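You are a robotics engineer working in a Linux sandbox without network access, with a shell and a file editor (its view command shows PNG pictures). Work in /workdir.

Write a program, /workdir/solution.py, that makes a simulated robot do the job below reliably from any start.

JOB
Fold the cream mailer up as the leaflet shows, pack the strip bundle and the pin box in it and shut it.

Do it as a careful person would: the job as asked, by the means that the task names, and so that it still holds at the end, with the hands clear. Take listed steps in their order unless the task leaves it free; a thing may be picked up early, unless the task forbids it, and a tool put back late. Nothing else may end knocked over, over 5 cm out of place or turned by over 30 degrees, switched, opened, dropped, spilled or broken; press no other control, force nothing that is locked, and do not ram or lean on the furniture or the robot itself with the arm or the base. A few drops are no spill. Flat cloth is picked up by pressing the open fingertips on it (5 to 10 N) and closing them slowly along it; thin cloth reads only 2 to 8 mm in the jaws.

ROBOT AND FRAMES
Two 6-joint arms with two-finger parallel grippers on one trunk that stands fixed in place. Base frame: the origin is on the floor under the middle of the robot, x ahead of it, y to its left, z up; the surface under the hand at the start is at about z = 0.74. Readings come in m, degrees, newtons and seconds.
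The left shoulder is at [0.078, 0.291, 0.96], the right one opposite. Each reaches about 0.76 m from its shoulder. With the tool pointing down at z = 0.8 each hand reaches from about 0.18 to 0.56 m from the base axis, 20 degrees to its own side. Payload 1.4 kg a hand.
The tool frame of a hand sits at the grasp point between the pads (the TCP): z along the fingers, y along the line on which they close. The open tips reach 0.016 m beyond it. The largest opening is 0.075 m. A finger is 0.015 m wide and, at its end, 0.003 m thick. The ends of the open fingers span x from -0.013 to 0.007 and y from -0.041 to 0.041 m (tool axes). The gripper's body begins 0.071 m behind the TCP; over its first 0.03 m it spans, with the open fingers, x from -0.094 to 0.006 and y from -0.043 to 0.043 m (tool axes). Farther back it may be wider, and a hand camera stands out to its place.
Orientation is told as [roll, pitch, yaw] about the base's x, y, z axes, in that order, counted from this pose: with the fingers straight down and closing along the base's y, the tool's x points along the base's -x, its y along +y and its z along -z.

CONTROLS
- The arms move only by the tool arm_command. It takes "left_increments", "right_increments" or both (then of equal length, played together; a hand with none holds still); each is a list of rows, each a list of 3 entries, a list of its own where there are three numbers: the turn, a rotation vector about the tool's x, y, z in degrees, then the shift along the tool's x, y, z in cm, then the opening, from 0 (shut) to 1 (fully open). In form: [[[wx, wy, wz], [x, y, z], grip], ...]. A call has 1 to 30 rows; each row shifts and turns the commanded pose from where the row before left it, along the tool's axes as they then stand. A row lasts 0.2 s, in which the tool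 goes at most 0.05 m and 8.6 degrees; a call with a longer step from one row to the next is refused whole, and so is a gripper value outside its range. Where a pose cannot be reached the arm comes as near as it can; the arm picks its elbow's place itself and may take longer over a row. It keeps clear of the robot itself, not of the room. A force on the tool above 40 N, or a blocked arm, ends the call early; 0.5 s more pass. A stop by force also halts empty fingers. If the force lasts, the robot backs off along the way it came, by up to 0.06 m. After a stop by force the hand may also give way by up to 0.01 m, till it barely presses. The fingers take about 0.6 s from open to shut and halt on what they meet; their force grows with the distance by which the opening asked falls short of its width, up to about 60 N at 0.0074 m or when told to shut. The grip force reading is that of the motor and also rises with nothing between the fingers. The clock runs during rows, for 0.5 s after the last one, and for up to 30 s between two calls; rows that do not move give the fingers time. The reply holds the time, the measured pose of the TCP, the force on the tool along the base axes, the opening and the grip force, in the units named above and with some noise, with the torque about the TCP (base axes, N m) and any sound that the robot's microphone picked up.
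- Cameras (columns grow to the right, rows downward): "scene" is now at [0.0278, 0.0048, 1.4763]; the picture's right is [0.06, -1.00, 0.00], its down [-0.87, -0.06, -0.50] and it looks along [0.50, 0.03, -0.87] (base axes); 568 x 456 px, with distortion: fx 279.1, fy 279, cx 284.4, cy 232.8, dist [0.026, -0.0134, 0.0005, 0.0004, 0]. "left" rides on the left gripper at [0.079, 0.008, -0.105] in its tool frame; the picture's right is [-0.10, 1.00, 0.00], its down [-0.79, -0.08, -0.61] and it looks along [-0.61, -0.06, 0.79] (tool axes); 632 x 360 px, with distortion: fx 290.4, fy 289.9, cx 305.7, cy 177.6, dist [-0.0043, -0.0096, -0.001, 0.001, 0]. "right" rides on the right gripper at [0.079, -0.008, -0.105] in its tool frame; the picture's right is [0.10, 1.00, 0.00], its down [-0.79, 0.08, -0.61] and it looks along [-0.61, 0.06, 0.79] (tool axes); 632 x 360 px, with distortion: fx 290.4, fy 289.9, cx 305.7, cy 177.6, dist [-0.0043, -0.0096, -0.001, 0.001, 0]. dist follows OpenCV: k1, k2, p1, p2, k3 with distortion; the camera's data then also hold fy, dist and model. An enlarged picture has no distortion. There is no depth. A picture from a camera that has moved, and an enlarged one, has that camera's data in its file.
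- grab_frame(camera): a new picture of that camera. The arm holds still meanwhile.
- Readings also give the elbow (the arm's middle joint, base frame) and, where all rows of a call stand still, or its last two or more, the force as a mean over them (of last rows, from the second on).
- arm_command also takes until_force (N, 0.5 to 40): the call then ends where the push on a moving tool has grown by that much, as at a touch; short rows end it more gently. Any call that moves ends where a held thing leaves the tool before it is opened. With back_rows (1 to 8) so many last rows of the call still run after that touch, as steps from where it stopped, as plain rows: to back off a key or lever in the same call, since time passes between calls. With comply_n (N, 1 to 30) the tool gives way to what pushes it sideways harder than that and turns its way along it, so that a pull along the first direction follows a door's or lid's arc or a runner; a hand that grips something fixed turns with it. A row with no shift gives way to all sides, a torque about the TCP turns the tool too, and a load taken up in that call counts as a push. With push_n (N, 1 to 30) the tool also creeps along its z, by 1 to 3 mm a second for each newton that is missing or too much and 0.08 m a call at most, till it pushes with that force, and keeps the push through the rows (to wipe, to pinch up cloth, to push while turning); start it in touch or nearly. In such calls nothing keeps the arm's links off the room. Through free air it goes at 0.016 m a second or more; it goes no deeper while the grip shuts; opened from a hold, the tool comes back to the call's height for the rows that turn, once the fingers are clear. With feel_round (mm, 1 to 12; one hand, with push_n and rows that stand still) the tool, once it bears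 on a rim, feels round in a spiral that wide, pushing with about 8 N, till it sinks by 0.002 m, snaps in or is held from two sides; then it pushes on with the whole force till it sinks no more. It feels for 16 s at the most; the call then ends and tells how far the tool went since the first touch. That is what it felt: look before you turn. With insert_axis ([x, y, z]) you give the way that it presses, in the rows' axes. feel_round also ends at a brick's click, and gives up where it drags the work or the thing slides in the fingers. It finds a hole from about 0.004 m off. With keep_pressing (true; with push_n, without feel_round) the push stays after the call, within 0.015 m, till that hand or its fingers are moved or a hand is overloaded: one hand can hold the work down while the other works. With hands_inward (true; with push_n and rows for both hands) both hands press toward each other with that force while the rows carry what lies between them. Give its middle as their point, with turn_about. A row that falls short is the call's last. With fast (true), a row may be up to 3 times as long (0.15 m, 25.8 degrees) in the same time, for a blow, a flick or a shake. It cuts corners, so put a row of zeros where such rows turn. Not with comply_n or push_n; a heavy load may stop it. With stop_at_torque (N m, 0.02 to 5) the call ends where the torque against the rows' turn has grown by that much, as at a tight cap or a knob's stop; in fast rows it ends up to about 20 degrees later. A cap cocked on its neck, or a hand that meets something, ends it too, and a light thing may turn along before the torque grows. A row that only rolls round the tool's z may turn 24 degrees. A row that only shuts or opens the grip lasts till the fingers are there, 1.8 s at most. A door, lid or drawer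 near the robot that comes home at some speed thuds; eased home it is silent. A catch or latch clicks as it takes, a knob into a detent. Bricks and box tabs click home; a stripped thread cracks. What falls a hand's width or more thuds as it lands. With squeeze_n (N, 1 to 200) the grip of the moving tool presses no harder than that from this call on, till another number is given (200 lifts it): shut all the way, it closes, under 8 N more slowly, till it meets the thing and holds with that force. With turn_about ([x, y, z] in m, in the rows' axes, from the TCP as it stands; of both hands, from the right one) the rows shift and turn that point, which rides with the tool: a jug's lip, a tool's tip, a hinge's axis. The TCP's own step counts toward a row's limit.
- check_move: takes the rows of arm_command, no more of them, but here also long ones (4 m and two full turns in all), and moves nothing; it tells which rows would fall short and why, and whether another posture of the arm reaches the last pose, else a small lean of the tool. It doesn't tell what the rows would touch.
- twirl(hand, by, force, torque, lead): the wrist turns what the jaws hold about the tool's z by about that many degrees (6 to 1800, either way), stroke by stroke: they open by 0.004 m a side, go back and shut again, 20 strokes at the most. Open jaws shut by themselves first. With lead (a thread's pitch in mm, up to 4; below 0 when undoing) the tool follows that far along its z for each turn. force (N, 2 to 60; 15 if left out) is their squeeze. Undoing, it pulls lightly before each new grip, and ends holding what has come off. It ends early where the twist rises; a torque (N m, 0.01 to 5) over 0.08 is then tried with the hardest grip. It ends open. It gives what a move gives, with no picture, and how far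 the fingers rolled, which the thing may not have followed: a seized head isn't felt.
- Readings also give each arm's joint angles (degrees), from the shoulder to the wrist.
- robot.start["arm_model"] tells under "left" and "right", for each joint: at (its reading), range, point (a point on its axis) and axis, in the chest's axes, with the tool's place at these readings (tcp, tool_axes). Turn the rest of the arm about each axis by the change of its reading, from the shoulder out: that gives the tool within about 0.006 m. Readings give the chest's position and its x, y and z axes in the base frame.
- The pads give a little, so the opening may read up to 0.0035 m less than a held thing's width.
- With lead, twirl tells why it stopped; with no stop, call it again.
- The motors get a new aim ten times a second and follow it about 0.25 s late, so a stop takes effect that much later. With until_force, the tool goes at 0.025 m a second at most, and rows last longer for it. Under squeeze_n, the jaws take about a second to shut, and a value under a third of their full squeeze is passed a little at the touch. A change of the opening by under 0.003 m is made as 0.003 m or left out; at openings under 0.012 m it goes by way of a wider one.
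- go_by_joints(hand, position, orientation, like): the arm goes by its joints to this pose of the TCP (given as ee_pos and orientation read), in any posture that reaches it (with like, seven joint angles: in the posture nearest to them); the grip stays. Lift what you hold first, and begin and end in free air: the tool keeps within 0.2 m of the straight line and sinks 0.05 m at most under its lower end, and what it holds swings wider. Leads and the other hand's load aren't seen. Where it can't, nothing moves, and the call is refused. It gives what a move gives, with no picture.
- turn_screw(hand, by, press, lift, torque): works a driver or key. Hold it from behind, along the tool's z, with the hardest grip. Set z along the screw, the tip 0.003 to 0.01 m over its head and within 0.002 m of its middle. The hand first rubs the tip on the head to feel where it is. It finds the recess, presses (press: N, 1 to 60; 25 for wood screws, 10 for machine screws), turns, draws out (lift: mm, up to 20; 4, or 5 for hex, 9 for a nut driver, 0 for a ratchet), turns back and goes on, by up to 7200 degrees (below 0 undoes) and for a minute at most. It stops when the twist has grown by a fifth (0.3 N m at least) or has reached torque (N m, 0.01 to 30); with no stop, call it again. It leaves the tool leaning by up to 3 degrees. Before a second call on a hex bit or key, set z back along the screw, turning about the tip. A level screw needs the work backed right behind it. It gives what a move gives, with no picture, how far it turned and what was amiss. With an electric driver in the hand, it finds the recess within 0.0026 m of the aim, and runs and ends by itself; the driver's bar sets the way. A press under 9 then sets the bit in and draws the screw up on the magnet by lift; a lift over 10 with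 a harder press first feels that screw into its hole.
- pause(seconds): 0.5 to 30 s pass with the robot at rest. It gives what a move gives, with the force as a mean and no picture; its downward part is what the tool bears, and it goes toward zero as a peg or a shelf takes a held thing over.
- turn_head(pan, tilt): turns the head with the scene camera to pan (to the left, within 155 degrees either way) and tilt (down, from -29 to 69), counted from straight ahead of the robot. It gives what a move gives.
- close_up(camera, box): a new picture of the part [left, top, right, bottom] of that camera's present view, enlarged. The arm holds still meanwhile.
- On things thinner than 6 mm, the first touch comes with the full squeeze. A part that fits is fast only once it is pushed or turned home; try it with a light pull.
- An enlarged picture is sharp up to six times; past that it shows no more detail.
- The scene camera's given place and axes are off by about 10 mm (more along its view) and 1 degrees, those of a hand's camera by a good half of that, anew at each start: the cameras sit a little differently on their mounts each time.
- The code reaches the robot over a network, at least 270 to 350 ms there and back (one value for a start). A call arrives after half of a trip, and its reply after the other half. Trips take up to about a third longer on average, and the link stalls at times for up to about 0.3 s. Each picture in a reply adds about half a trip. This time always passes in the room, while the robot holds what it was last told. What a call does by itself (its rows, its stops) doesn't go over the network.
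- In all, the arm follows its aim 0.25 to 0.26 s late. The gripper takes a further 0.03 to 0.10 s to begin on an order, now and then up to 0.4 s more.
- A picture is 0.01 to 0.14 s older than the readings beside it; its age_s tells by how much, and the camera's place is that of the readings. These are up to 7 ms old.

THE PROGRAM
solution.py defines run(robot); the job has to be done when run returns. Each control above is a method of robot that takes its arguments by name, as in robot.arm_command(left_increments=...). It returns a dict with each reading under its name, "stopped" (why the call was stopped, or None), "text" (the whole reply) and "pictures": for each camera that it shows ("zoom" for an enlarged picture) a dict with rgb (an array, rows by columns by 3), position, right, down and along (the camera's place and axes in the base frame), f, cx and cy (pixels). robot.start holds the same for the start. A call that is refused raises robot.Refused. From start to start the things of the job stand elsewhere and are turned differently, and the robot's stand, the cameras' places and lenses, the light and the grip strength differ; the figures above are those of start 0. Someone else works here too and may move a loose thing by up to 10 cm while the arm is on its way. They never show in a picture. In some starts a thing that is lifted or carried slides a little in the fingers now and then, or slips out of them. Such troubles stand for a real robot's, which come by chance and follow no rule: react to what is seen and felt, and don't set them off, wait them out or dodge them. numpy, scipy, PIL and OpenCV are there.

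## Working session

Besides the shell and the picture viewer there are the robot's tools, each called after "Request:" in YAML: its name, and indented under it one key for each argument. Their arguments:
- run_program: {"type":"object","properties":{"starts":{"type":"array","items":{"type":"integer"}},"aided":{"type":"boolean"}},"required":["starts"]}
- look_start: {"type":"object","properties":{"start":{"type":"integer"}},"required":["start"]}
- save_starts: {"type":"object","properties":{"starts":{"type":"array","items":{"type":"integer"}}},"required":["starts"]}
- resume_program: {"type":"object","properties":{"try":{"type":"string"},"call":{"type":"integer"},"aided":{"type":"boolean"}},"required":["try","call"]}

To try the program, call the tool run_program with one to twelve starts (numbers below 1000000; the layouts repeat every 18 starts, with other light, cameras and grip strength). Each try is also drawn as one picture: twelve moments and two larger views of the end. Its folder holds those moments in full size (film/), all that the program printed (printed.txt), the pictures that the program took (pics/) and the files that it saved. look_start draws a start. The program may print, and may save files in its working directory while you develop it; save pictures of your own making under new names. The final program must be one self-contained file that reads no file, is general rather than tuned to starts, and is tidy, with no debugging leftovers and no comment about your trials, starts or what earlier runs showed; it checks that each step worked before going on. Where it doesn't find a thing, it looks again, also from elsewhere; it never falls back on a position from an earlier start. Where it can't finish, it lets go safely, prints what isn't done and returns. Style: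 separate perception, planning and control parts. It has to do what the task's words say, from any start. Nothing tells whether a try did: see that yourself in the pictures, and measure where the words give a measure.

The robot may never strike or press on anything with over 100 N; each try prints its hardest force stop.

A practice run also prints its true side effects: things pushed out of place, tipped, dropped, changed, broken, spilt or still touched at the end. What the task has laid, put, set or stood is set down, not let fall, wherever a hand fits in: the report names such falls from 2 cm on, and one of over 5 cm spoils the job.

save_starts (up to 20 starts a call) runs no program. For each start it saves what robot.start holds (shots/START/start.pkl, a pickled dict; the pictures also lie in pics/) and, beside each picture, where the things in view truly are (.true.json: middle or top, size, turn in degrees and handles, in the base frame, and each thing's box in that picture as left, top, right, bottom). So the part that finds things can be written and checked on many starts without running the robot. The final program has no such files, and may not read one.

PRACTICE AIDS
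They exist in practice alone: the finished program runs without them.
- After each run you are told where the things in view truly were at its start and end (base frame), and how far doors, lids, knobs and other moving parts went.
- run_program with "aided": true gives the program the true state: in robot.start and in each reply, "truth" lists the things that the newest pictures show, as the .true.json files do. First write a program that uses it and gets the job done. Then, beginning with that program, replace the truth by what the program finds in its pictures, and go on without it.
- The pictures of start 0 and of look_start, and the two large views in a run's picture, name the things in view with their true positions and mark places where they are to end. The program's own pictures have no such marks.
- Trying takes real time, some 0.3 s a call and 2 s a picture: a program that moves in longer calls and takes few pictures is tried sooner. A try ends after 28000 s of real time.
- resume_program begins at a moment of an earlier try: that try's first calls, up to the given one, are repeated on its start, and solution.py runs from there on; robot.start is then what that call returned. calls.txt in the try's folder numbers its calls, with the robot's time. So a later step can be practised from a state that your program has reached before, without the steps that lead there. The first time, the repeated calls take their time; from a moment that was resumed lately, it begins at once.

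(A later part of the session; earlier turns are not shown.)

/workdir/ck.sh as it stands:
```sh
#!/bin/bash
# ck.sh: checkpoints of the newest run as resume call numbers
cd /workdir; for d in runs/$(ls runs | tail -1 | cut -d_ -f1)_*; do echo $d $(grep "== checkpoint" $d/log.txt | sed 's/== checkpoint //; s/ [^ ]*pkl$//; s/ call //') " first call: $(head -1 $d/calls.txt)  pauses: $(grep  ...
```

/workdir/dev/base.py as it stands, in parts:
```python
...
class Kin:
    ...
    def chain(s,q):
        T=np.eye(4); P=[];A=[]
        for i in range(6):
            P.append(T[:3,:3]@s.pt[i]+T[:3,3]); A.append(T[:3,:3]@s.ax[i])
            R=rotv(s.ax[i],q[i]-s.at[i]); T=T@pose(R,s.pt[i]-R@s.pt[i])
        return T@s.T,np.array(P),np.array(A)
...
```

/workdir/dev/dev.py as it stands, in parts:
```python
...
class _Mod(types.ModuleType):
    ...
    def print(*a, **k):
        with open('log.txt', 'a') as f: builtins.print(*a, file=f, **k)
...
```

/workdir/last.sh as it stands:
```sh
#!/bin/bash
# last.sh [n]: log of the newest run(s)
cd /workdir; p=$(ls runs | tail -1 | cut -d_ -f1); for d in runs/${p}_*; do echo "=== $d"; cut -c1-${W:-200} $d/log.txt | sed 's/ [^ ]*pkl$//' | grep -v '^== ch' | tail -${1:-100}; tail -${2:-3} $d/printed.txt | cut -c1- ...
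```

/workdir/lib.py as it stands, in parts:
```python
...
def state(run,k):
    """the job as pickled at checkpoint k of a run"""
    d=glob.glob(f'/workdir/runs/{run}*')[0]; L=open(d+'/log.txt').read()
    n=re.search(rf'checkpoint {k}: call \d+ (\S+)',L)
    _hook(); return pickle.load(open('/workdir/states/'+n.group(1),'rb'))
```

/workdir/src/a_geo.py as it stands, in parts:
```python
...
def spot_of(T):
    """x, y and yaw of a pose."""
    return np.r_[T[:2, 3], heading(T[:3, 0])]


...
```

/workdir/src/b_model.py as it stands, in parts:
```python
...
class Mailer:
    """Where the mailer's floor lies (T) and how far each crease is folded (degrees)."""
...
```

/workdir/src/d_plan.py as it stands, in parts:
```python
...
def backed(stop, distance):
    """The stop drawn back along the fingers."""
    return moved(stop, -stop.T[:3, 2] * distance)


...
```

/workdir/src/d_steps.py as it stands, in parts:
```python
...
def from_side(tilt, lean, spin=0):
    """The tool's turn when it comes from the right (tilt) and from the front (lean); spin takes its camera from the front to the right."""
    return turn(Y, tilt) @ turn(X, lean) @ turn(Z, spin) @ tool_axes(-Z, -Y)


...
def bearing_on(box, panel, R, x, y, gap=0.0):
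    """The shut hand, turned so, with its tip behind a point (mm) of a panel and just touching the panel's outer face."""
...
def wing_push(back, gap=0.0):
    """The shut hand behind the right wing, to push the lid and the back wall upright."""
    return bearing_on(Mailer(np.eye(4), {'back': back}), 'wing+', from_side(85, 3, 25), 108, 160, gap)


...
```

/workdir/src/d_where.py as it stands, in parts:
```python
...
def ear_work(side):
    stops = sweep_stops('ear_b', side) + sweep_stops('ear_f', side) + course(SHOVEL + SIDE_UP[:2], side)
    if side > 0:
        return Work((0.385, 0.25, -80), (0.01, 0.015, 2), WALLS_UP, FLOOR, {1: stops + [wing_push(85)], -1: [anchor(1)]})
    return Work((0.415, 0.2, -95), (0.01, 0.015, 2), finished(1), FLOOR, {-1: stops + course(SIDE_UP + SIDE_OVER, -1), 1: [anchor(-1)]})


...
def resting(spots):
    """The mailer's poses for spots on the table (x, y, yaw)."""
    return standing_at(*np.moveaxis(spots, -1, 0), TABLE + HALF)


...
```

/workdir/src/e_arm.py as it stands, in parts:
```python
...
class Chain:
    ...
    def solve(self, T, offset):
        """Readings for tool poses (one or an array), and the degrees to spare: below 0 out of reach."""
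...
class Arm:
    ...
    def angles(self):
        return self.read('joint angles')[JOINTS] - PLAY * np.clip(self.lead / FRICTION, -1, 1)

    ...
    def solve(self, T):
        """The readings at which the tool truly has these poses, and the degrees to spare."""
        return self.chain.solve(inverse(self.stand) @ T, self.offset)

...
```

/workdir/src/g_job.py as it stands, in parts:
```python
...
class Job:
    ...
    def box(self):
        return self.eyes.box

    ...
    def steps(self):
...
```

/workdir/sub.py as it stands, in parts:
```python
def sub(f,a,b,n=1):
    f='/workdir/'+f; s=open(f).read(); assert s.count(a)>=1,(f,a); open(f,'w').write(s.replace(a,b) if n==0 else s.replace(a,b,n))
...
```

```bash
cd /workdir && cat src/c_vision.py
```

```text
# ================================================================ perception

def paint(image, uv, value):
    """Fills the hull of some places in an image."""
    if len(uv) > 2:
        cv2.fillConvexPoly(image, cv2.convexHull(np.rint(uv * 8).astype(np.int32)), value, shift=3)


class View:
    """A picture, with its camera's lens and pose (x right, y down, z along)."""

    def __init__(self, picture):
        self.rgb = np.asarray(picture['rgb'])
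        U, _, V = np.linalg.svd(np.c_[picture['right'], picture['down'], picture['along']])
        self.told = pose(U @ V, picture['position'])
        self.T = self.told.copy()
        self.f = np.array([picture['f'], picture.get('fy', picture['f'])], float)
        self.c = np.array([picture['cx'], picture['cy']], float)
        self.dist = np.array(picture.get('dist', np.zeros(5)), float)
        self.size = np.array(self.rgb.shape[1::-1])
        self.smooth = cv2.GaussianBlur(self.rgb.astype(np.float32), (0, 0), 0.7)
        logs = np.log(self.smooth + 25)
        self.light, self.tint, self.redness = logs[..., 0], logs[..., 0] - logs[..., 2], logs[..., 0] - logs[..., 1]
        self.warm = self.card = self.blue = None
        self.hidden = np.zeros(self.rgb.shape[:2], bool)
        self.spread = spread(1e-4, 1e-3)

    def local(self, points):
        return (points - self.T[:3, 3]) @ self.T[:3, :3]

    def pixel(self, C):
        z = np.maximum(C[..., 2], 1e-3)
        x, y = np.clip(C[..., 0] / z, -1.6, 1.6), np.clip(C[..., 1] / z, -1.6, 1.6)
        k1, k2, p1, p2, k3 = self.dist
        r2 = x * x + y * y
        k = 1 + r2 * (k1 + r2 * (k2 + r2 * k3))
        xy = np.stack([x * k + 2 * p1 * x * y + p2 * (r2 + 2 * x * x),
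                       y * k + p1 * (r2 + 2 * y * y) + 2 * p2 * x * y], -1)
        return xy * self.f + self.c

    def project(self, points):
        return self.pixel(self.local(points))

    def rays(self, uv):
        uv = np.asarray(uv, float)
        C = np.concatenate([(uv - self.c) / self.f, np.ones(uv.shape[:-1] + (1,))], -1)
        for _ in range(5):
            C[..., :2] += (uv - self.pixel(C)) / self.f
        return C @ self.T[:3, :3].T

    def on_plane(self, uv, z):
        d = self.rays(uv)
        return self.T[:3, 3] + d * ((z - self.T[2, 3]) / d[..., 2:])

    def sample(self, image, uv):
        return ndimage.map_coordinates(image, [uv[..., 1], uv[..., 0]], order=1, mode='nearest')

    def open_at(self, uv, margin=3):
        inside = np.all((uv > margin) & (uv < self.size - 1 - margin), -1)
        ij = np.clip(np.rint(uv).astype(int), 0, self.size - 1)
        return inside & ~self.hidden[ij[..., 1], ij[..., 0]]

    def slope(self, points, normals):
        """How far each point moves along its image normal (pixels) for a shift of the point (m)."""
        C, n = self.local(points), normals * self.f
        return (np.c_[n, -np.sum(n * C[:, :2], 1) / C[:, 2]] / C[:, 2:]) @ self.T[:3, :3].T

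    def cover(self, parts):
        """The pixels that some convex parts take up."""
        mask = np.zeros(self.hidden.shape, np.uint8)
        for part in parts:
            C = self.local(part)
            paint(mask, self.pixel(C[C[:, 2] > 0.004]), 1)
        return mask > 0

    def hide(self, parts):
        self.hidden |= ndimage.binary_dilation(self.cover(parts), iterations=3)

    def table_tint(self, parts=()):
        """The tint of the bare table in this camera's pictures."""
        uv = self.project(lattice(np.arange(0.28, 0.62, 0.005), np.arange(-0.3, 0.6, 0.005), [TABLE]).reshape(-1, 3))
        uv = uv[self.open_at(uv) & (self.sample(self.cover(parts).astype(float), uv) == 0)]
        if len(uv) < 50:
            raise Trouble('the table is not in view')
        return np.percentile(self.sample(self.tint, uv), 35)

    def weigh(self, table_tint):
        """Tells card from table: it is warmer in colour, or so bright that it has lost its colour."""
        self.warm = self.tint - table_tint + 0.25 * np.clip((self.smooth[..., 0] - 232) / 23, 0, 1)
        self.card = np.clip((self.warm - 0.08) / 0.04, -1, 1)
        self.blue = (self.smooth[..., 2] + 25) * (1 - np.exp(self.tint - table_tint))
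        return self

    def hide_balls(self, balls):
        mask, C = np.zeros(self.hidden.shape, np.uint8), self.local(balls[:, :3])
        for (u, v), centre, radius in zip(self.pixel(C), C, balls[:, 3]):
            if centre[2] > 0.4 * np.linalg.norm(centre):
                cv2.circle(mask, (round(u), round(v)), round(self.f[0] * (radius + 0.003) / centre[2]), 1, -1)
        self.hidden |= mask > 0


def find_edges(view, image, uv, normals, reach):
    """Along each normal, the offset in pixels of the best high-to-low step, and whether there is one."""
    s = np.arange(-reach - 1, reach + 1.01, 0.5)
    line = uv[:, None] + normals[:, None] * s[None, :, None]
    across = normals[:, None, ::-1] * [1, -1]
    value = sum(view.sample(image, line + k * across) for k in (-1.5, 0, 1.5)) / 3
    drop = value[:, :-4] - value[:, 4:]
    s = s[2:-2]
    peak = (drop[:, 1:-1] >= drop[:, :-2]) & (drop[:, 1:-1] >= drop[:, 2:]) & view.open_at(line[:, 3:-3])
    score = np.where(peak, np.minimum(drop[:, 1:-1], 0.2) * np.exp(-0.5 * (s[1:-1] / reach) ** 2), 0)
    k = score.argmax(1) + 1
    i = np.arange(len(k))
    a, b, c = drop[i, k - 1], drop[i, k], drop[i, k + 1]
    fine = np.clip(0.5 * (a - c) / np.minimum(a - 2 * b + c, -1e-9), -0.5, 0.5)
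    return s[k] + 0.5 * fine, score.max(1) > 0.03


def robust_step(J, errors, H0, pull, reach):
    """One step of a fit that discounts stray edges; gives the step and its information matrix."""
    step = np.zeros(len(H0))
    for scale in (reach, 0.5 * reach, 0.3 * reach, 0.3 * reach):
        w = 1 / (1 + ((errors - J @ step) / max(scale, 0.7)) ** 2) ** 2 / max(1.0, 0.4 * reach) ** 2
        H = H0 + J.T @ (J * w[:, None])
        step = np.linalg.solve(H, J.T @ (w * errors) - H0 @ pull)
    return step, H


# The outline of one finger as the hand's camera sees it: tool x, distance from the pad, tool z (mm).
FINGER_OUTLINE = np.array([(-45, 1.7, -29), (-7.2, 0, 16), (6, 0, 16), (6, 2.6, 16), (6.1, 7.3, -10.6), (6.6, 24.5, -52.9)])
TIP = np.array([0, 0, 0.016])


def fit_mount(view, mount, width):
    """The camera's pose in the tool frame, from where the open fingers show. None if they do not."""
    cuts = [(i, (k + 0.5) / count) for i, count in enumerate((14, 4, 1, 10, 14)) for k in range(count)]
    along = np.array([FINGER_OUTLINE[i + 1] - FINGER_OUTLINE[i] for i, _ in cuts]) * MM
    points = np.array([FINGER_OUTLINE[i] * MM + s * d for (i, s), d in zip(cuts, along)]) + Y * width / 2
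    points, along = np.r_[points, points * [1, -1, 1]], np.r_[along, along * [-1, 1, -1]]
    dark = -np.log(view.smooth.mean(2) + 60)
    H0 = np.diag(spread(0.5, 6) ** -2)
    view.T = mount.copy()
    for reach in (30, 25, 20, 14, 10, 6, 4, 3, 2, 2):
        uv = view.project(points)
        t = view.project(points + 0.01 * along) - uv
        normals = t[:, ::-1] * [1, -1] / np.linalg.norm(t, axis=1, keepdims=True)
        normals *= np.sign(normals[25, 0])
        offset, ok = find_edges(view, dark, uv, normals, reach)
        g = view.slope(points, normals)
        step, _ = robust_step(-np.c_[np.cross(points - TIP, g), g][ok], offset[ok], H0, untwist(view.T, mount, TIP), reach)
        view.T = twist(step, TIP) @ view.T
    return view.T.copy() if np.mean(ok & (np.abs(offset) < 1.2)) > 0.8 else None


def hand_parts(width):
    """The gripper as convex parts (corner points in the tool frame)."""
    sections = [(16, -7.2, 0, 2.6), (-10.6, -29.5, 1, 7.3), (-38, -53, 2, 18.5), (-56, -94, 2.5, 25), (-64, -94, 2.5, 25)]
    rings = [block((back, 6.3), (inner, outer), (z,)) + Y * width / 2 for z, back, inner, outer in sections]
    finger = [np.r_[a, b] for a, b in zip(rings, rings[1:])]
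    rack = max(48, width / 2 / MM + 25)
    return finger + [part * [1, -1, 1] for part in finger] + [
        block((-96, 8), (-rack, rack), (-62, -92)), block((-74, -14), (-30, 30), (-92, -190)),
        block((72, 98), (-14, 14), (-100, -130)), block((-14, 72), (-8, 8), (-116, -130))]


def unhidden(frames, eye, points, owners):
    """Which of some points on the mailer no other panel hides."""
    ok = np.ones(len(points), bool)
    for k, name in enumerate(NAMES):
        W = inverse(frames[name])
        e, q = carried(W, eye), carried(W, points)
        near = np.flatnonzero(ok & (owners != k) & (q[:, 2] * np.sign(e[2]) < 0.5 * HALF))
        s = (e[2] - HALF * np.sign(e[2])) / (e[2] - q[near, 2])
        ok[near[in_polygon(e[:2] + s[:, None] * (q[near, :2] - e[:2]), SHAPE.outline[name])]] = False
    return ok


Edges = namedtuple('Edges', 'points uv normals owners offsets found cover')


def seek_edges(mailer, view, reach):
    """The mailer's edges as a view should show them, and how far off it does show them.

    Its outline is a step in colour; a cut edge that faces the camera is a dark stripe."""
    frames, eye = mailer.frames(), view.T[:3, 3]
    F = np.array([frames[name] for name in NAMES])[SHAPE.owners]
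    P = np.einsum('nij,nj->ni', F[:, :3, :3], SHAPE.points) + F[:, :3, 3]
    out, face = np.einsum('nij,nj->ni', F[:, :3, :3], SHAPE.normals), F[:, :3, 2]
    dot = lambda a, b: np.sum(a * b, 1, keepdims=True)
    lift = HALF * face * np.sign(dot(face, eye - P))
    across = np.cross(np.cross(face, out), P - eye)
    across /= np.linalg.norm(across, axis=1, keepdims=True) + 1e-9
    across *= np.sign(dot(across, np.where(dot(out, eye - P) > 0, -lift, out)))
    uv = view.project(P)
    along = view.project(P + MM * np.cross(face, out)) - uv
    n = along[:, ::-1] * [1, -1] / (np.linalg.norm(along, axis=1, keepdims=True) + 1e-9)
    n *= np.sign(dot(n, view.project(P + MM * across) - uv))
    stripe = dot(n, view.project(P - lift) - view.project(P + lift))
    crease, cover = SHAPE.creases, view.cover(mailer.slabs())
    covered = lambda points, normals: view.sample(cover.astype(np.float32), view.project(points) + 3 * normals) > 0.3
    rim = P + np.where(crease[:, None], HALF * across, -lift * np.sign(stripe))
    dark = ~crease & (stripe[:, 0] > 0.8)
    dark[dark] = unhidden(frames, eye, (P + MM * out)[dark], SHAPE.owners[dark])
    kinds = [(view.warm, rim, n, ~covered(rim, n)), (view.warm, P - HALF * across, -n, crease & ~covered(P - HALF * across, -n)),
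             (view.light, P + lift, n, dark), (view.light, rim, -n, dark & covered(rim, n))]
    columns = []
    for image, points, normals, wanted in kinds:
        uv = view.project(points)
        use = wanted & view.open_at(uv) & (view.local(points)[:, 2] > 0.03)
        columns.append((points[use], uv[use], normals[use], SHAPE.owners[use], *find_edges(view, image, uv[use], normals[use], reach)))
    return Edges(*map(np.concatenate, zip(*columns)), cover)


def fit_mailer(start, views, box_spread, angle_spread, reaches=(10, 6, 4, 3, 2, 2)):
    """Moves the mailer, its creases and the cameras till the cut edges lie on those in the pictures."""
    m = Mailer(start.T, start.angles)
    nf = len(FOLDS)
    size = 6 + nf + 6 * len(views)
    sd = np.concatenate([box_spread, np.radians([angle_spread.get(name, 0.01) for name in FOLDS])] + [v.spread for v in views])
    first = [v.T.copy() for v in views]
    for reach in reaches:
        frames = m.frames()
        pull = np.concatenate([untwist(m.T, start.T, m.T[:3, 3]), np.radians([m.angles[k] - start.angles[k] for k in FOLDS])]
                              + [untwist(v.T, T, v.T[:3, 3]) for v, T in zip(views, first)])
        rows, errors, m.support = [], [], []
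        for i, v in enumerate(views):
            P, _, n, owner, offset, ok, _ = seek_edges(m, v, reach)
            m.support.append((int(np.sum(ok & (np.abs(offset) < 1.5))), len(ok)))
            P, n, owner = P[ok], n[ok], owner[ok]
            g = v.slope(P, n)
            J = np.zeros((len(P), size))
            J[:, :6] = np.c_[np.cross(P - m.T[:3, 3], g), g]
            for j, name in enumerate(FOLDS):
                T, (at, axis) = frames[name], SHAPE.hinge[name]
                J[:, 6 + j] = SHAPE.moved_by[owner, j] * (np.cross(P - carried(T, at), g) @ (T[:3, :3] @ axis))
            J[:, 6 + nf + 6 * i:12 + nf + 6 * i] = -np.c_[np.cross(P - v.T[:3, 3], g), g]
            rows.append(J)
            errors.append(offset[ok])
        step, H = robust_step(np.vstack(rows), np.concatenate(errors), np.diag(sd ** -2), pull, reach)
        m.T = twist(step[:6], m.T[:3, 3]) @ m.T
        for j, name in enumerate(FOLDS):
            m.angles[name] += math.degrees(step[6 + j])
        for i, v in enumerate(views):
            v.T = twist(step[6 + nf + 6 * i:12 + nf + 6 * i], v.T[:3, 3]) @ v.T
    m.cov = np.linalg.inv(H)
    return m


def agreement(mailer, views):
    """How well the pictures bear a state of the mailer out: edges found, less those missed, and card where card should be."""
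    total = 0
    for view in views:
        edges = seek_edges(mailer, view, 2.5)
        pixel = np.linalg.norm(view.T[:3, 3] - mailer.T[:3, 3]) / view.f[0]
        total += np.sum(2 * edges.found * np.exp(-0.5 * (edges.offsets / 1.5) ** 2) - 0.8)
        total += view.card[edges.cover & ~view.hidden].sum() * (pixel / 0.007) ** 2
    return total


def search_folds(mailer, views, ranges):
    """Tries each doubtful crease over its range of angles, and keeps those that suit the pictures best."""
    for name, (low, high) in ranges.items():
        trials = [mailer.with_angles({name: angle}) for angle in np.arange(low, high + 1, 2.5)]
        mailer = max(trials, key=lambda trial: agreement(trial, views))
    return mailer


def refit(mailer, views, ranges):
    """The mailer near where it is taken to be, with the creases that have a range of angles given, as the pictures show it."""
    box_spread, cameras = spread((0.2, 0.2, 2), (5, 5, 1)), [view.T for view in views]
    rough = fit_mailer(mailer, views, box_spread, {name: (high - low) / 2 for name, (low, high) in ranges.items()})
    fine = fit_mailer(search_folds(rough, views, ranges), views, box_spread, dict.fromkeys(ranges, 2), (4, 3, 2, 2))
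    for view, T in zip(views[1:], cameras[1:]):
        view.T = T
    return fine


def match_parts(view, score, parts, T, turns, reach, step):
    """Shifts and turns a thing, made of (convex part, weight), to where it covers the highest scores. Gives its pose and how well it fits."""
    eye, centre = view.T[:3, 3], T[:3, 3]
    shadow = lambda P: ((eye + (P - eye) * (centre[2] - eye[2]) / (P[:, 2:] - eye[2]) - centre) / step)[:, 1::-1]
    trials = [swung(Z, angle, centre) @ T for angle in turns]
    shadows = [[(shadow(carried(trial, part)), weight) for part, weight in parts] for trial in trials]
    n, m = math.ceil(max(np.abs(uv).max() for shapes in shadows for uv, _ in shapes)), math.ceil(reach / step)
    axis = np.arange(-n - m, n + m + 1) * step
    places = centre + lattice(axis, axis, [0])[:, :, 0]
    uv = view.project(places)
    seen = view.open_at(uv) & (view.local(places)[..., 2] > 0.02)
    field, results = (view.sample(score, uv) * seen).astype(np.float32), []
    for trial, shapes in zip(trials, shadows):
        template = np.zeros((2 * n + 1, 2 * n + 1), np.float32)
        for outline, weight in shapes:
            paint(template, outline + n, weight)
        _, top, _, (j, i) = cv2.minMaxLoc(cv2.matchTemplate(field, template, cv2.TM_CCORR))
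        results.append((top, shifted(trial, np.array([i - m, j - m, 0]) * step), top / np.abs(template).sum()))
    return max(results, key=lambda result: result[0])[1:]


def find_mailer(mailer, view, reach, turns):
    """The mailer, folded as it is taken to be, wherever within reach a view shows it best."""
    parts = [(slab, 1) for slab in Mailer(np.eye(4), mailer.angles).slabs()]
    T, _ = match_parts(view, view.card, parts, mailer.T, np.arange(-turns, turns, 3), reach, 0.004)
    return Mailer(T, mailer.angles)


def find_item(name, view, T, reach):
    """Where a thing to pack lies, within reach of a pose: the bundle has two red ends, the pin box is blue. None if it does not show."""
    length, width, height = np.array(ITEMS[name]) / 2
    slab = lambda a, b, margin=0: block((a - margin, b + margin), (-width - margin, width + margin), (-height, height))
    parts = [(slab(-length, length, 9), -0.6), (slab(-length, length), 1)]
    if name == 'strip bundle':
        score, parts = (view.redness - 0.4) / 0.15, parts + [(slab(-0.3 * length, 0.3 * length), 0)]
    else:
        score = (view.blue - 17) / 7
    score = np.clip(ndimage.grey_closing(score, 3), -1, 1)
    T, _ = match_parts(view, score, parts, T, np.arange(0, 180, 6), reach, 0.003)
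    T, fit = match_parts(view, score, parts, T, np.arange(-7, 7.1, 1), 0.012, 0.001)
    return T if fit > 0.45 else None


class Surroundings:
    """What else stands on the table, from a picture of it all: low things round the items, tall ones elsewhere, and the front edge."""
    LOW, TALL, STEP = TABLE + 0.028, TABLE + 0.3, 0.004

    def __init__(self, view, mailer, items):
        self.xs, self.ys = np.arange(0.1, 0.95, self.STEP), np.arange(-0.6, 0.8, self.STEP)
        places = lattice(self.xs, self.ys, [TABLE])[:, :, 0]
        uv, x = view.project(places), places[..., 0]
        on_mailer = ndimage.binary_dilation(view.cover(mailer.slabs()), iterations=4)
        seen = view.open_at(uv) & (view.sample(on_mailer.astype(float), uv) == 0)
        light, warm = view.sample(view.light, uv), view.sample(view.warm, uv)
        marks = seen & ((ndimage.gaussian_gradient_magnitude(light, 1) > 0.035) | (np.abs(warm) > 0.1))
        middle = seen & (np.abs(places[..., 1] - 0.1) < 0.38)
        barred = (np.sum(marks & middle, 1) > 0.7 * middle.sum(1)) & (self.xs < 0.35)
        self.front = self.xs[barred].max(initial=self.xs[0])
        self.marks = marks & (x > self.front + 0.01)
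        closed = ndimage.binary_fill_holes(ndimage.binary_closing(self.marks, iterations=4))
        solid = closed & ndimage.binary_dilation(ndimage.binary_opening(closed, np.ones((9, 9))), iterations=5)
        labels, _ = ndimage.label(solid)
        near_items = cdist(places.reshape(-1, 3), [T[:3, 3] for T in items]).min(1).reshape(x.shape) < 0.06
        low = solid & np.isin(labels, labels[near_items]) | near_items
        self.to_low, self.to_tall = self.distances(low), self.distances(solid & ~low & (x > 0.4))

    def distances(self, mask):
        """How far each cell is from a mask; below zero inside it."""
        return (ndimage.distance_transform_edt(~mask) - ndimage.distance_transform_edt(mask)) * self.STEP

    def cells(self, points):
        return tuple(np.clip(np.rint((points[..., k] - axis[0]) / self.STEP).astype(int), 0, len(axis) - 1) for k, axis in enumerate((self.xs, self.ys)))

    def clearance(self, points, low=True):
        """How far points are from these things, or from the tall ones alone."""
        cells, kinds = self.cells(points), [(self.to_tall, self.TALL)] + low * [(self.to_low, self.LOW)]
        gaps = [(far[cells], points[..., 2] - top) for far, top in kinds]
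        return np.min([np.where(above > 0, np.hypot(np.maximum(beside, 0), above), beside) for beside, above in gaps], 0)
```

```bash
cd /workdir && cat tmp/pl2.py; cat tmp/pl.py; cat lib.py; ./ck.sh; W=220 ./last.sh 40
```

```text
from lib import *
hands,lay=pickle.load(open('tmp/ar.pkl','rb')); S=lay[1][0]
def tell(w,spot):
    for side,st in w.stops.items():
        T=resting(np.array(spot))@np.array([s.T for s in st]); print(side,hands[side].leeway(T,S).round().astype(int).tolist()); print('  ',hands[side].solve(T)[1].round().astype(int).tolist())
tell(ear_work(-1),(.415,.2,-95)); tell(lid_work(),(.42,.2,-100)); tell(wall_work(),(.465,.19,-11)); tell(wall_work(),(.37,.24,-1))
from lib import *
import time,lib; _place=lib._place
hands,lay=pickle.load(open('tmp/ar.pkl','rb'))
for k,(S,T,its) in enumerate(lay):
    p=Planner(hands,S); t0=time.time(); line_=f'{k:2d} '
    tilts={n:p.pick(its[n])[1] for n in its}
    for w in (wall_work(),ear_work(1),roll_work(),ear_work(-1),pack_work(tilts),lid_work()):
        G,c=_place(p,w); s=spot_of(G); line_+=f'({s[0]*1000:.0f} {s[1]*1000:3.0f} {s[2]:4.0f}){p.strain(w)(s):4.0f} '
    print(line_,list(tilts.values()),'%.1fs'%(time.time()-t0))
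import glob as _g
for _f in sorted(_g.glob('/workdir/src/*.py'))+['/workdir/dev/dev.py']: exec(compile(open(_f).read(),_f,'exec'))
def grid(ims,cols,out='/workdir/tmp/a.png'):
    h=max(i.shape[0] for i in ims); w=max(i.shape[1] for i in ims); W=np.zeros((h*((len(ims)+cols-1)//cols),w*cols,3),np.uint8)
    for k,i in enumerate(ims): W[k//cols*h:k//cols*h+i.shape[0],k%cols*w:k%cols*w+i.shape[1]]=i
    cv2.imwrite(out,W[...,::-1])
def state(run,k):
    """the job as pickled at checkpoint k of a run"""
    d=glob.glob(f'/workdir/runs/{run}*')[0]; L=open(d+'/log.txt').read()
    n=re.search(rf'checkpoint {k}: call \d+ (\S+)',L)
    _hook(); return pickle.load(open('/workdir/states/'+n.group(1),'rb'))
runs/064_start2 2:24 3:42 4:70 5:108 6:133  first call: 1 3.1 s arm_command  pauses: 64 71 79 87 92 106 114 126 130 143 151 155 
=== runs/064_start2
  3  look l 219/249 113/122 moved 3 err [0.  0.4 2.2]  | 
  8  look l 226/235 101/108 moved 16 err [0.7 4.3 2.4]  | 
     FIXED
 11  look l 302/309 60/60 moved 4 err [ 0.5 -2.1 -0.3]  | 
 16  look l 313/318 62/65 moved 18 err [ 0.8 -1.9  2.5]  | 
 19  look l 287/291 156/177 moved 4 err [ 0.7 -0.8  1.2]  | 
 23  look l 308/309 155/169 moved 9 err [ 0.  -0.5  2.3]  | 
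--- 3 calibrate the right arm  t=90
 41  look - 303/306 moved 2 err [ 0.1 -0.1  1.4]  | 
   cal right [ 0.3  0.1  0.4  1.   2.2 -2.1] [-0.8 -0.1  0.1 -6.8 -7.5  2.7]
--- 4 raise the front wall  t=128
     place [0.438, 0.191, -12.55] 0 strain 0
 45  look l 112/115 86/87 moved 4 err [ 0.   2.3 -0. ] front=-1(0) | 
 53  look l 110/113 86/88 moved 1 err [-0.2  1.7  0.3] front=9(9) | 
 61  look l 119/126 111/114 moved 3 err [0.7 2.6 0.5] front=33(34) | 
 69  look l 116/122 82/101 moved 4 err [-0.1  1.4 -0.7] front=55(55) | 
--- 5 raise the back wall  t=195
     place [0.438, 0.191, -12.55] 0 strain 0
 73  look l 207/216 74/82 moved 1 err [-0.1  0.5 -0.3]  | 
 77  look l 211/221 77/82 moved 12 err [ 0.2 -1.2 -0.1]  | 
 80  look l 291/301 181/185 moved 2 err [ 0.3 -1.1  0.6] back=-0(-0) | 
 88  look l 173/261 95/157 moved 7 err [1.  3.  4.8] back=-0(6) | 
     FIXED
 96  look l 217/231 109/127 moved 4 err [ 0.4 -0.8  1.9] back=25(25) | 
 99  look l 325/346 165/239 moved 3 err [ 0.4 -1.4 -0.4] back=25(25) | 
107  look l 273/343 207/373 moved 12 err [ 0.   4.3 -0.7] back=88(85) | 
     FIXED
--- 6 fold the right ears in  t=287
111  look l 136/229 172/227 moved 3 err [-0.2 -0.9 -0.8] front=55(53) | 
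     place [0.384, 0.26, -80.163] 0 strain 0
115  look - 289/341 moved 8 err [ 0.9 -4.6 -0.3]  | 
     FIXED
119  look r 294/323 61/94 moved 4 err [0.7 1.2 1.7] ear_b+=-9(-8) back=84(81) | 
124  look r 313/338 138/190 moved 2 err [0.8 0.5 1.3] ear_b+=93(92) back=71(68) | 
127  look r 302/322 239/272 moved 5 err [ 1.1 -2.7  2.1] ear_f+=-1(0) front=90(90) | 
     FIXED
132  look r 339/358 174/270 moved 4 err [0.8 0.1 1.9] ear_f+=95(95) front=90(90) | 
--- 7 roll the right wall  t=356
TROUBLE the right arm does not reach ['steps:1888', 'roll_side:1654', 'stand_back:1643', 'play:1447', 'follow:1282', 'orders:1275']
     front=90 back=68 ear_f+=95 ear_b+=92 ear_b-=-8 | [0.396, 0.267, 0.741] -80.0 t0 [0.002, 0.0]
```

```bash
cd /workdir; cat sub.py
```

```text
def sub(f,a,b,n=1):
    f='/workdir/'+f; s=open(f).read(); assert s.count(a)>=1,(f,a); open(f,'w').write(s.replace(a,b) if n==0 else s.replace(a,b,n))
def cut(f,a,b,new=''):
    f='/workdir/'+f; s=open(f).read(); i=s.index(a); j=s.index(b,i+1) if b else len(s); open(f,'w').write(s[:i]+new+s[j:])
```

```bash
cd /workdir && cat > tmp/wp.py <<'EOF'
from lib import *
job=state('064',6); R=job.right; S=job.eyes.around
print(job.box.angles['back'],spot_of(job.box.T))
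def wp(back,gap,fs,x=108,y=160): return bearing_on(Mailer(np.eye(4), {'back': back}), 'wing+', from_side(*fs), x,y, gap)
for spot in [(.384,.26,-80),(.385,.25,-80),(.385,.24,-80),(.375,.24,-80),(.4,.2,-80)]:
  print(spot)
  for fs in [(85,3,25),(75,3,25),(65,3,25),(85,-15,25),(70,-15,25),(60,-15,45),(70,-10,60)]:
    st=[backed(wp(66,.012,fs),.04),wp(66,.012,fs)]+[wp(b,0,fs) for b in (66,75,85,95)]
    T=resting(np.array(spot))@np.array([s.T for s in st]); q,sp=R.solve(T)
    print('  ',fs,sp.round().astype(int), q[2].round())
print(R.chain.limits.T)
EOF
python3 tmp/wp.py
```

```text
71.14354869538823 [  0.39   0.26 -80.18]
(0.384, 0.26, -80)
   (85, 3, 25) [ -1 -15  -5  10  21  22] [ 30.  99.  13. -13.  22.  57.]
   (75, 3, 25) [-12 -24 -14   1  19  26] [31. 93. 13. 14. 26. 38.]
   (65, 3, 25) [-32 -43 -33 -17   1  21] [32. 88. 13. 33. 33. 25.]
   (85, -15, 25) [-103  -80  -68  -52  -34  -16] [30. 95. 13. 17.  5. 32.]
   (70, -15, 25) [-130 -121 -110  -94  -76  -58] [31. 88. 13. 60. 17.  0.]
   (60, -15, 45) [-135 -129 -119 -103  -86  -69] [ 33.  85.  13.  69.  27. -21.]
   (70, -10, 60) [-77 -73 -62 -47 -29 -12] [ 32.  87.  13.  47.  20. -21.]
(0.385, 0.25, -80)
   (85, 3, 25) [  3 -11   0  14  20  21] [ 29.  92.  27. -20.  21.  57.]
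   (75, 3, 25) [ -9 -21 -10   5  23  25] [30. 93. 13. 15. 25. 37.]
   (65, 3, 25) [-30 -39 -29 -14   5  25] [31. 88. 13. 34. 32. 24.]
   (85, -15, 25) [-112  -79  -67  -51  -32  -14] [29. 94. 13. 21.  4. 28.]
   (70, -15, 25) [-130 -119 -108  -92  -74  -56] [31. 88. 13. 62. 17. -2.]
   (60, -15, 45) [-133 -127 -116 -100  -83  -66] [ 32.  85.  13.  70.  26. -23.]
   (70, -10, 60) [-75 -71 -60 -45 -27  -9] [ 31.  87.  13.  49.  20. -23.]
(0.385, 0.24, -80)
   (85, 3, 25) [ 7 -7  4 19 19 20] [ 29.  89.  34. -23.  20.  57.]
   (75, 3, 25) [ -5 -16  -5  10  23  24] [29. 93. 13. 16. 24. 36.]
   (65, 3, 25) [-26 -35 -25  -9   9  29] [30. 88. 13. 35. 31. 23.]
   (85, -15, 25) [-121  -78  -66  -49  -30  -11] [29. 94. 13. 27.  4. 23.]
   (70, -15, 25) [-128 -117 -106  -90  -72  -53] [30. 88. 13. 64. 17. -4.]
   (60, -15, 45) [-130 -123 -112  -96  -79  -62] [ 32.  85.  13.  71.  26. -24.]
   (70, -10, 60) [-73 -68 -57 -42 -23  -5] [ 31.  86.  13.  51.  19. -25.]
(0.375, 0.24, -80)
   (85, 3, 25) [15  2 13 19 20 20] [ 29.  85.  43. -28.  21.  57.]
   (75, 3, 25) [ 4 -7  4 19 24 25] [30. 83. 33.  5. 25. 37.]
   (65, 3, 25) [-17 -26 -16   0  18  31] [31. 88. 13. 34. 32. 24.]
   (85, -15, 25) [-105  -67  -55  -38  -20   -1] [29. 94. 13. 23.  4. 26.]
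   (70, -15, 25) [-118 -107  -95  -80  -62  -43] [30. 88. 13. 63. 17. -3.]
   (60, -15, 45) [-120 -113 -103  -87  -70  -52] [ 32.  85.  13.  71.  26. -23.]
   (70, -10, 60) [-63 -58 -47 -32 -13   4] [ 31.  86.  13.  50.  19. -24.]
(0.4, 0.2, -80)
   (85, 3, 25) [ 8 -2  9 15 15 16] [ 25.  86.  39. -23.  16.  54.]
   (75, 3, 25) [ -8 -15  -4  12  20  20] [25. 90. 17. 20. 21. 30.]
   (65, 3, 25) [-29 -34 -24  -8  11  28] [26. 88. 13. 40. 29. 17.]
   (85, -15, 25) [-172 -122 -107  -87  -63  -38] [ 25.  92.  13.  70.   2. -18.]
   (70, -15, 25) [-139 -125 -114  -98  -80  -61] [ 26.  88.  13.  75.  16. -16.]
   (60, -15, 45) [-134 -125 -114  -98  -81  -63] [ 28.  85.  13.  78.  26. -32.]
   (70, -10, 60) [-83 -73 -62 -47 -28  -9] [ 27.  86.  13.  61.  18. -35.]
[[-148.  -88.    2.  -88.    2. -118.]
 [ 173.  118.  175.   88.  178.  118.]]
```

```bash
cd /workdir && cat > tmp/e.py <<'EOF'
from sub import *
sub('src/d_steps.py',"from_side(85, 3, 25), 108, 160, gap)","from_side(85, 12, 25), 110, 160, gap)")
sub('src/d_where.py',"stops + [wing_push(85)]","stops + [wing_push(66, 0.012), wing_push(95)]")
EOF
python3 tmp/e.py; sed -i 's/for fs in \[.*\]:/for fs in [(85,3,25),(85,12,25),(85,18,25)]:/; s/x=108/x=110/; s/for spot in .*/for spot in [(.384,.26,-80),(.385,.31,-80)]:/' tmp/wp.py; python3 tmp/wp.py; python3 tmp/pl.py; cat > dev/s1.py <<'EOF'
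def run(robot):
    steps(robot, 99, verbose=(7,9,10,11,12,15))
EOF
./mk.sh s1
```

```text
71.14354869538823 [  0.39   0.26 -80.18]
(0.384, 0.26, -80)
   (85, 3, 25) [  0 -14  -3  11  21  22] [ 30.  96.  18. -16.  22.  57.]
   (85, 12, 25) [26 10 21 30 30 31] [ 31.  82.  49. -36.  31.  60.]
   (85, 18, 25) [32 26 36 37 37 35] [ 32.  78.  60. -43.  38.  61.]
(0.385, 0.31, -80)
   (85, 3, 25) [-24 -41 -31 -17   0  17] [ 34.  99.  13. -14.  26.  59.]
   (85, 12, 25) [  6 -17  -6   8  24  35] [ 35.  99.  13. -17.  35.  61.]
   (85, 18, 25) [25 -2  9 22 38 41] [ 36.  87.  39. -32.  42.  62.]
[[-148.  -88.    2.  -88.    2. -118.]
 [ 173.  118.  175.   88.  178.  118.]]
 0 (362 227    1) 139 (378 248  -81)   0 (385 240  -80)   0 (355 198  -85)  29 (400 170  -97)   0 (371 210  -92)   1  [34, 34] 2.0s
 1 (443 199  -11)   0 (385 250  -80)   0 (385 240  -80)   0 (415 200  -95)   0 (400 170  -97)   0 (404 188  -97)   1  [34, 34] 1.9s
 2 (388 234   -5)   0 (384 268  -80)   0 (385 240  -80)   0 (385 201  -90)   0 (400 170  -97)   0 (403 187  -97)   1  [34, 34] 1.9s
 3 (428 206   -9)   0 (385 250  -80)   0 (385 240  -80)   0 (415 200  -95)   0 (400 170  -97)   0 (404 188  -97)   1  [34, 34] 1.9s
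 4 (412 125  -21)  17 (382 307  -82)   1 (385 240  -80)   0 (376 117  -91)   0 (400 170  -97)   0 (376 199  -93)   0  [34, 34] 1.9s
 5 (450 200  -12)   0 (357 296  -87)   1 (385 240  -80)   0 (415 200  -95)   0 (400 170  -97)   0 (404 188  -97)   1  [34, 34] 2.0s
 6 (424 207   -9)   0 (385 250  -80)   0 (385 240  -80)   0 (414 201  -95)   0 (400 170  -97)   0 (404 188  -97)   1  [34, 34] 2.0s
 7 (450 197  -12)   0 (385 250  -80)   0 (385 240  -80)   0 (415 200  -95)   0 (400 170  -97)   0 (404 188  -97)   1  [34, 34] 1.7s
 8 (451 160  -15)   0 (393 304  -83)  13 (385 240  -80)   0 (415 200  -95)   0 (400 170  -97)   0 (404 188  -97)   1  [34, 34] 1.8s
 9 (422 211   -8)   0 (385 250  -80)   0 (385 240  -80)   0 (412 200  -94)   0 (400 170  -97)   0 (404 188  -97)   1  [34, 34] 1.7s
10 (368 240   -2)  34 (382 256  -81)   0 (385 240  -80)   0 (345 199  -92)   9 (400 170  -97)   0 (381 203  -94)   0  [34, 34] 1.7s
11 (450 200  -12)   0 (385 250  -80)   0 (385 240  -80)   0 (415 200  -95)   0 (400 170  -97)   0 (404 188  -97)   1  [34, 34] 1.7s
12 (437 199  -10)   0 (380 315  -83)   1 (385 240  -80)   0 (401 181  -94)   0 (400 170  -97)   0 (404 188  -97)   1  [34, 34] 1.7s
13 (413 188  -12)   0 (384 272  -80)   0 (385 240  -80)   0 (387 201  -91)   0 (400 170  -97)   0 (404 188  -97)   1  [34, 34] 1.7s
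14 (450 200  -12)   0 (369 316  -81)   0 (385 240  -80)   0 (415 200  -95)   0 (400 172  -97)   0 (404 188  -97)   1  [34, 34] 1.7s
15 (372 270    1)   0 (380 250  -81)   0 (385 240  -80)   0 (398 151  -92)   0 (393 151  -98)   0 (404 181  -98)   1  [34, 26] 1.7s
16 (404 189  -13)   0 (370 327  -84)   1 (385 240  -80)   0 (396 173  -93)   0 (400 170  -97)   0 (404 188  -97)   1  [34, 34] 1.7s
17 (449 217  -12)   0 (378 307  -80)  43 (385 240  -80)   0 (415 200  -95)   0 (383 203  -97)   0 (404 197  -97)   1  [34, 34] 1.7s
built
```

Request:
resume_program:
  try: "064_start2"
  call: 155
  aided: true

```text
start 2: the program ran to its end; ended at 398 s after 17 calls; force stops 0; side effects: kit box right side is still touched; kit box right inner is still touched; picture: runs/065_start2/film.png
truly, at the start (base frame, m): cream mailer middle [0.408, 0.201, 0.741], turned 61.0 degrees; strip bundle middle [0.37, -0.144, 0.756], turned 113.0 degrees; cream mailer inside top [0.404, 0.203, 0.743], turned 61.0 degrees; pin box middle [0.453, -0.108, 0.756], turned 106.0 degrees; cream mailer back wall middle [0.333, 0.244, 0.741], turned to -0.0 degrees (shut 90.0, open 0.0); cream mailer left back ear middle [0.278, 0.143, 0.741], turned to 0.0 degrees (shut 90.0, open 0.0); cream mailer left outer wall middle [0.347, 0.094, 0.741], turned to -0.0 degrees (shut 90.0, open 0.0); cream mailer left wall top middle [0.331, 0.066, 0.741], turned to 0.0 degrees (shut 90.0, open 0.0); cream mailer front wall middle [0.482, 0.159, 0.741], turned to 0.0 degrees (shut 90.0, open 0.0); cream mailer lid middle [0.259, 0.285, 0.741], turned to -0.0 degrees (shut 90.0, open 0.0); cream mailer left front ear middle [0.425, 0.06, 0.741], turned to -0.0 degrees (shut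 90.0, open 0.0); cream mailer left lid wing middle [0.208, 0.195, 0.741], turned to 0.0 degrees (shut 90.0, open 0.0); cream mailer left inner wall middle [0.315, 0.037, 0.741], turned to 0.0 degrees (shut 90.0, open 0.0); cream mailer right back ear middle [0.39, 0.343, 0.741], turned to 0.0 degrees (shut 90.0, open 0.0); cream mailer right outer wall middle [0.468, 0.308, 0.741], turned to -0.0 degrees (shut 90.0, open 0.0); cream mailer right lid wing middle [0.31, 0.376, 0.741], turned to 0.0 degrees (shut 90.0, open 0.0)
truly, at the end (base frame, m): cream mailer middle [0.404, 0.256, 0.742], turned -79.0 degrees; cream mailer inside top [0.408, 0.257, 0.743], turned -79.0 degrees; cream mailer right front ear middle [0.389, 0.161, 0.772], turned to 89.5 degrees (shut 90.0, open 0.0); cream mailer right inner wall middle [0.421, 0.171, 0.773], turned to 102.9 degrees (shut 90.0, open 0.0); cream mailer right outer wall middle [0.423, 0.164, 0.771], turned to 89.7 degrees (shut 90.0, open 0.0); cream mailer right wall top middle [0.422, 0.167, 0.801], turned to 77.4 degrees (shut 90.0, open 0.0); cream mailer right back ear middle [0.456, 0.174, 0.772], turned to 89.5 degrees (shut 90.0, open 0.0); cream mailer left front ear middle [0.324, 0.357, 0.77], turned to 0.3 degrees (shut 90.0, open 0.0); cream mailer front wall middle [0.346, 0.244, 0.771], turned to 85.5 degrees (shut 90.0, open 0.0); cream mailer left outer wall middle [0.38, 0.376, 0.742], turned to 0.6 degrees (shut 90.0, open 0.0); cream mailer right lid wing middle [0.488, 0.167, 0.856], turned to 1.4 degrees (shut 90.0, open 0.0); cream mailer back wall middle [0.463, 0.268, 0.771], turned to 83.9 degrees (shut 90.0, open 0.0); cream mailer left wall top middle [0.373, 0.409, 0.743], turned to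 1.2 degrees (shut 90.0, open 0.0); cream mailer left lid wing middle [0.448, 0.37, 0.856], turned to -0.0 degrees (shut 90.0, open 0.0); cream mailer left back ear middle [0.443, 0.381, 0.77], turned to -7.4 degrees (shut 90.0, open 0.0); cream mailer lid middle [0.468, 0.269, 0.855], turned to 3.4 degrees (shut 90.0, open 0.0)
truly, parts that move: cream mailer back wall turns from 90 (shut) to 0 (open) degrees: -0 at the start, -0.1 to 145.1 on the way, 83.9 at the end; cream mailer left back ear turns from 90 (shut) to 0 (open) degrees: 0 at the start, -20.1 to 9.8 on the way, -7.4 at the end; cream mailer left outer wall turns from 90 (shut) to 0 (open) degrees: -0 at the start, -0 to 2.7 on the way, 0.6 at the end; cream mailer left wall top turns from 90 (shut) to 0 (open) degrees: 0 at the start, 0 to 4.1 on the way, 1.2 at the end; cream mailer front wall turns from 90 (shut) to 0 (open) degrees: 0 at the start, 0 to 98.3 on the way, 85.5 at the end; cream mailer lid turns from 90 (shut) to 0 (open) degrees: -0 at the start, -1.9 to 17 on the way, 3.4 at the end; cream mailer left front ear turns from 90 (shut) to 0 (open) degrees: -0 at the start, -0 to 0.3 on the way, 0.3 at the end; cream mailer left lid wing turns from 90 (shut) to 0 (open) degrees: 0 at the start, 0 to 0.1 on the way, -0 at the end
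```

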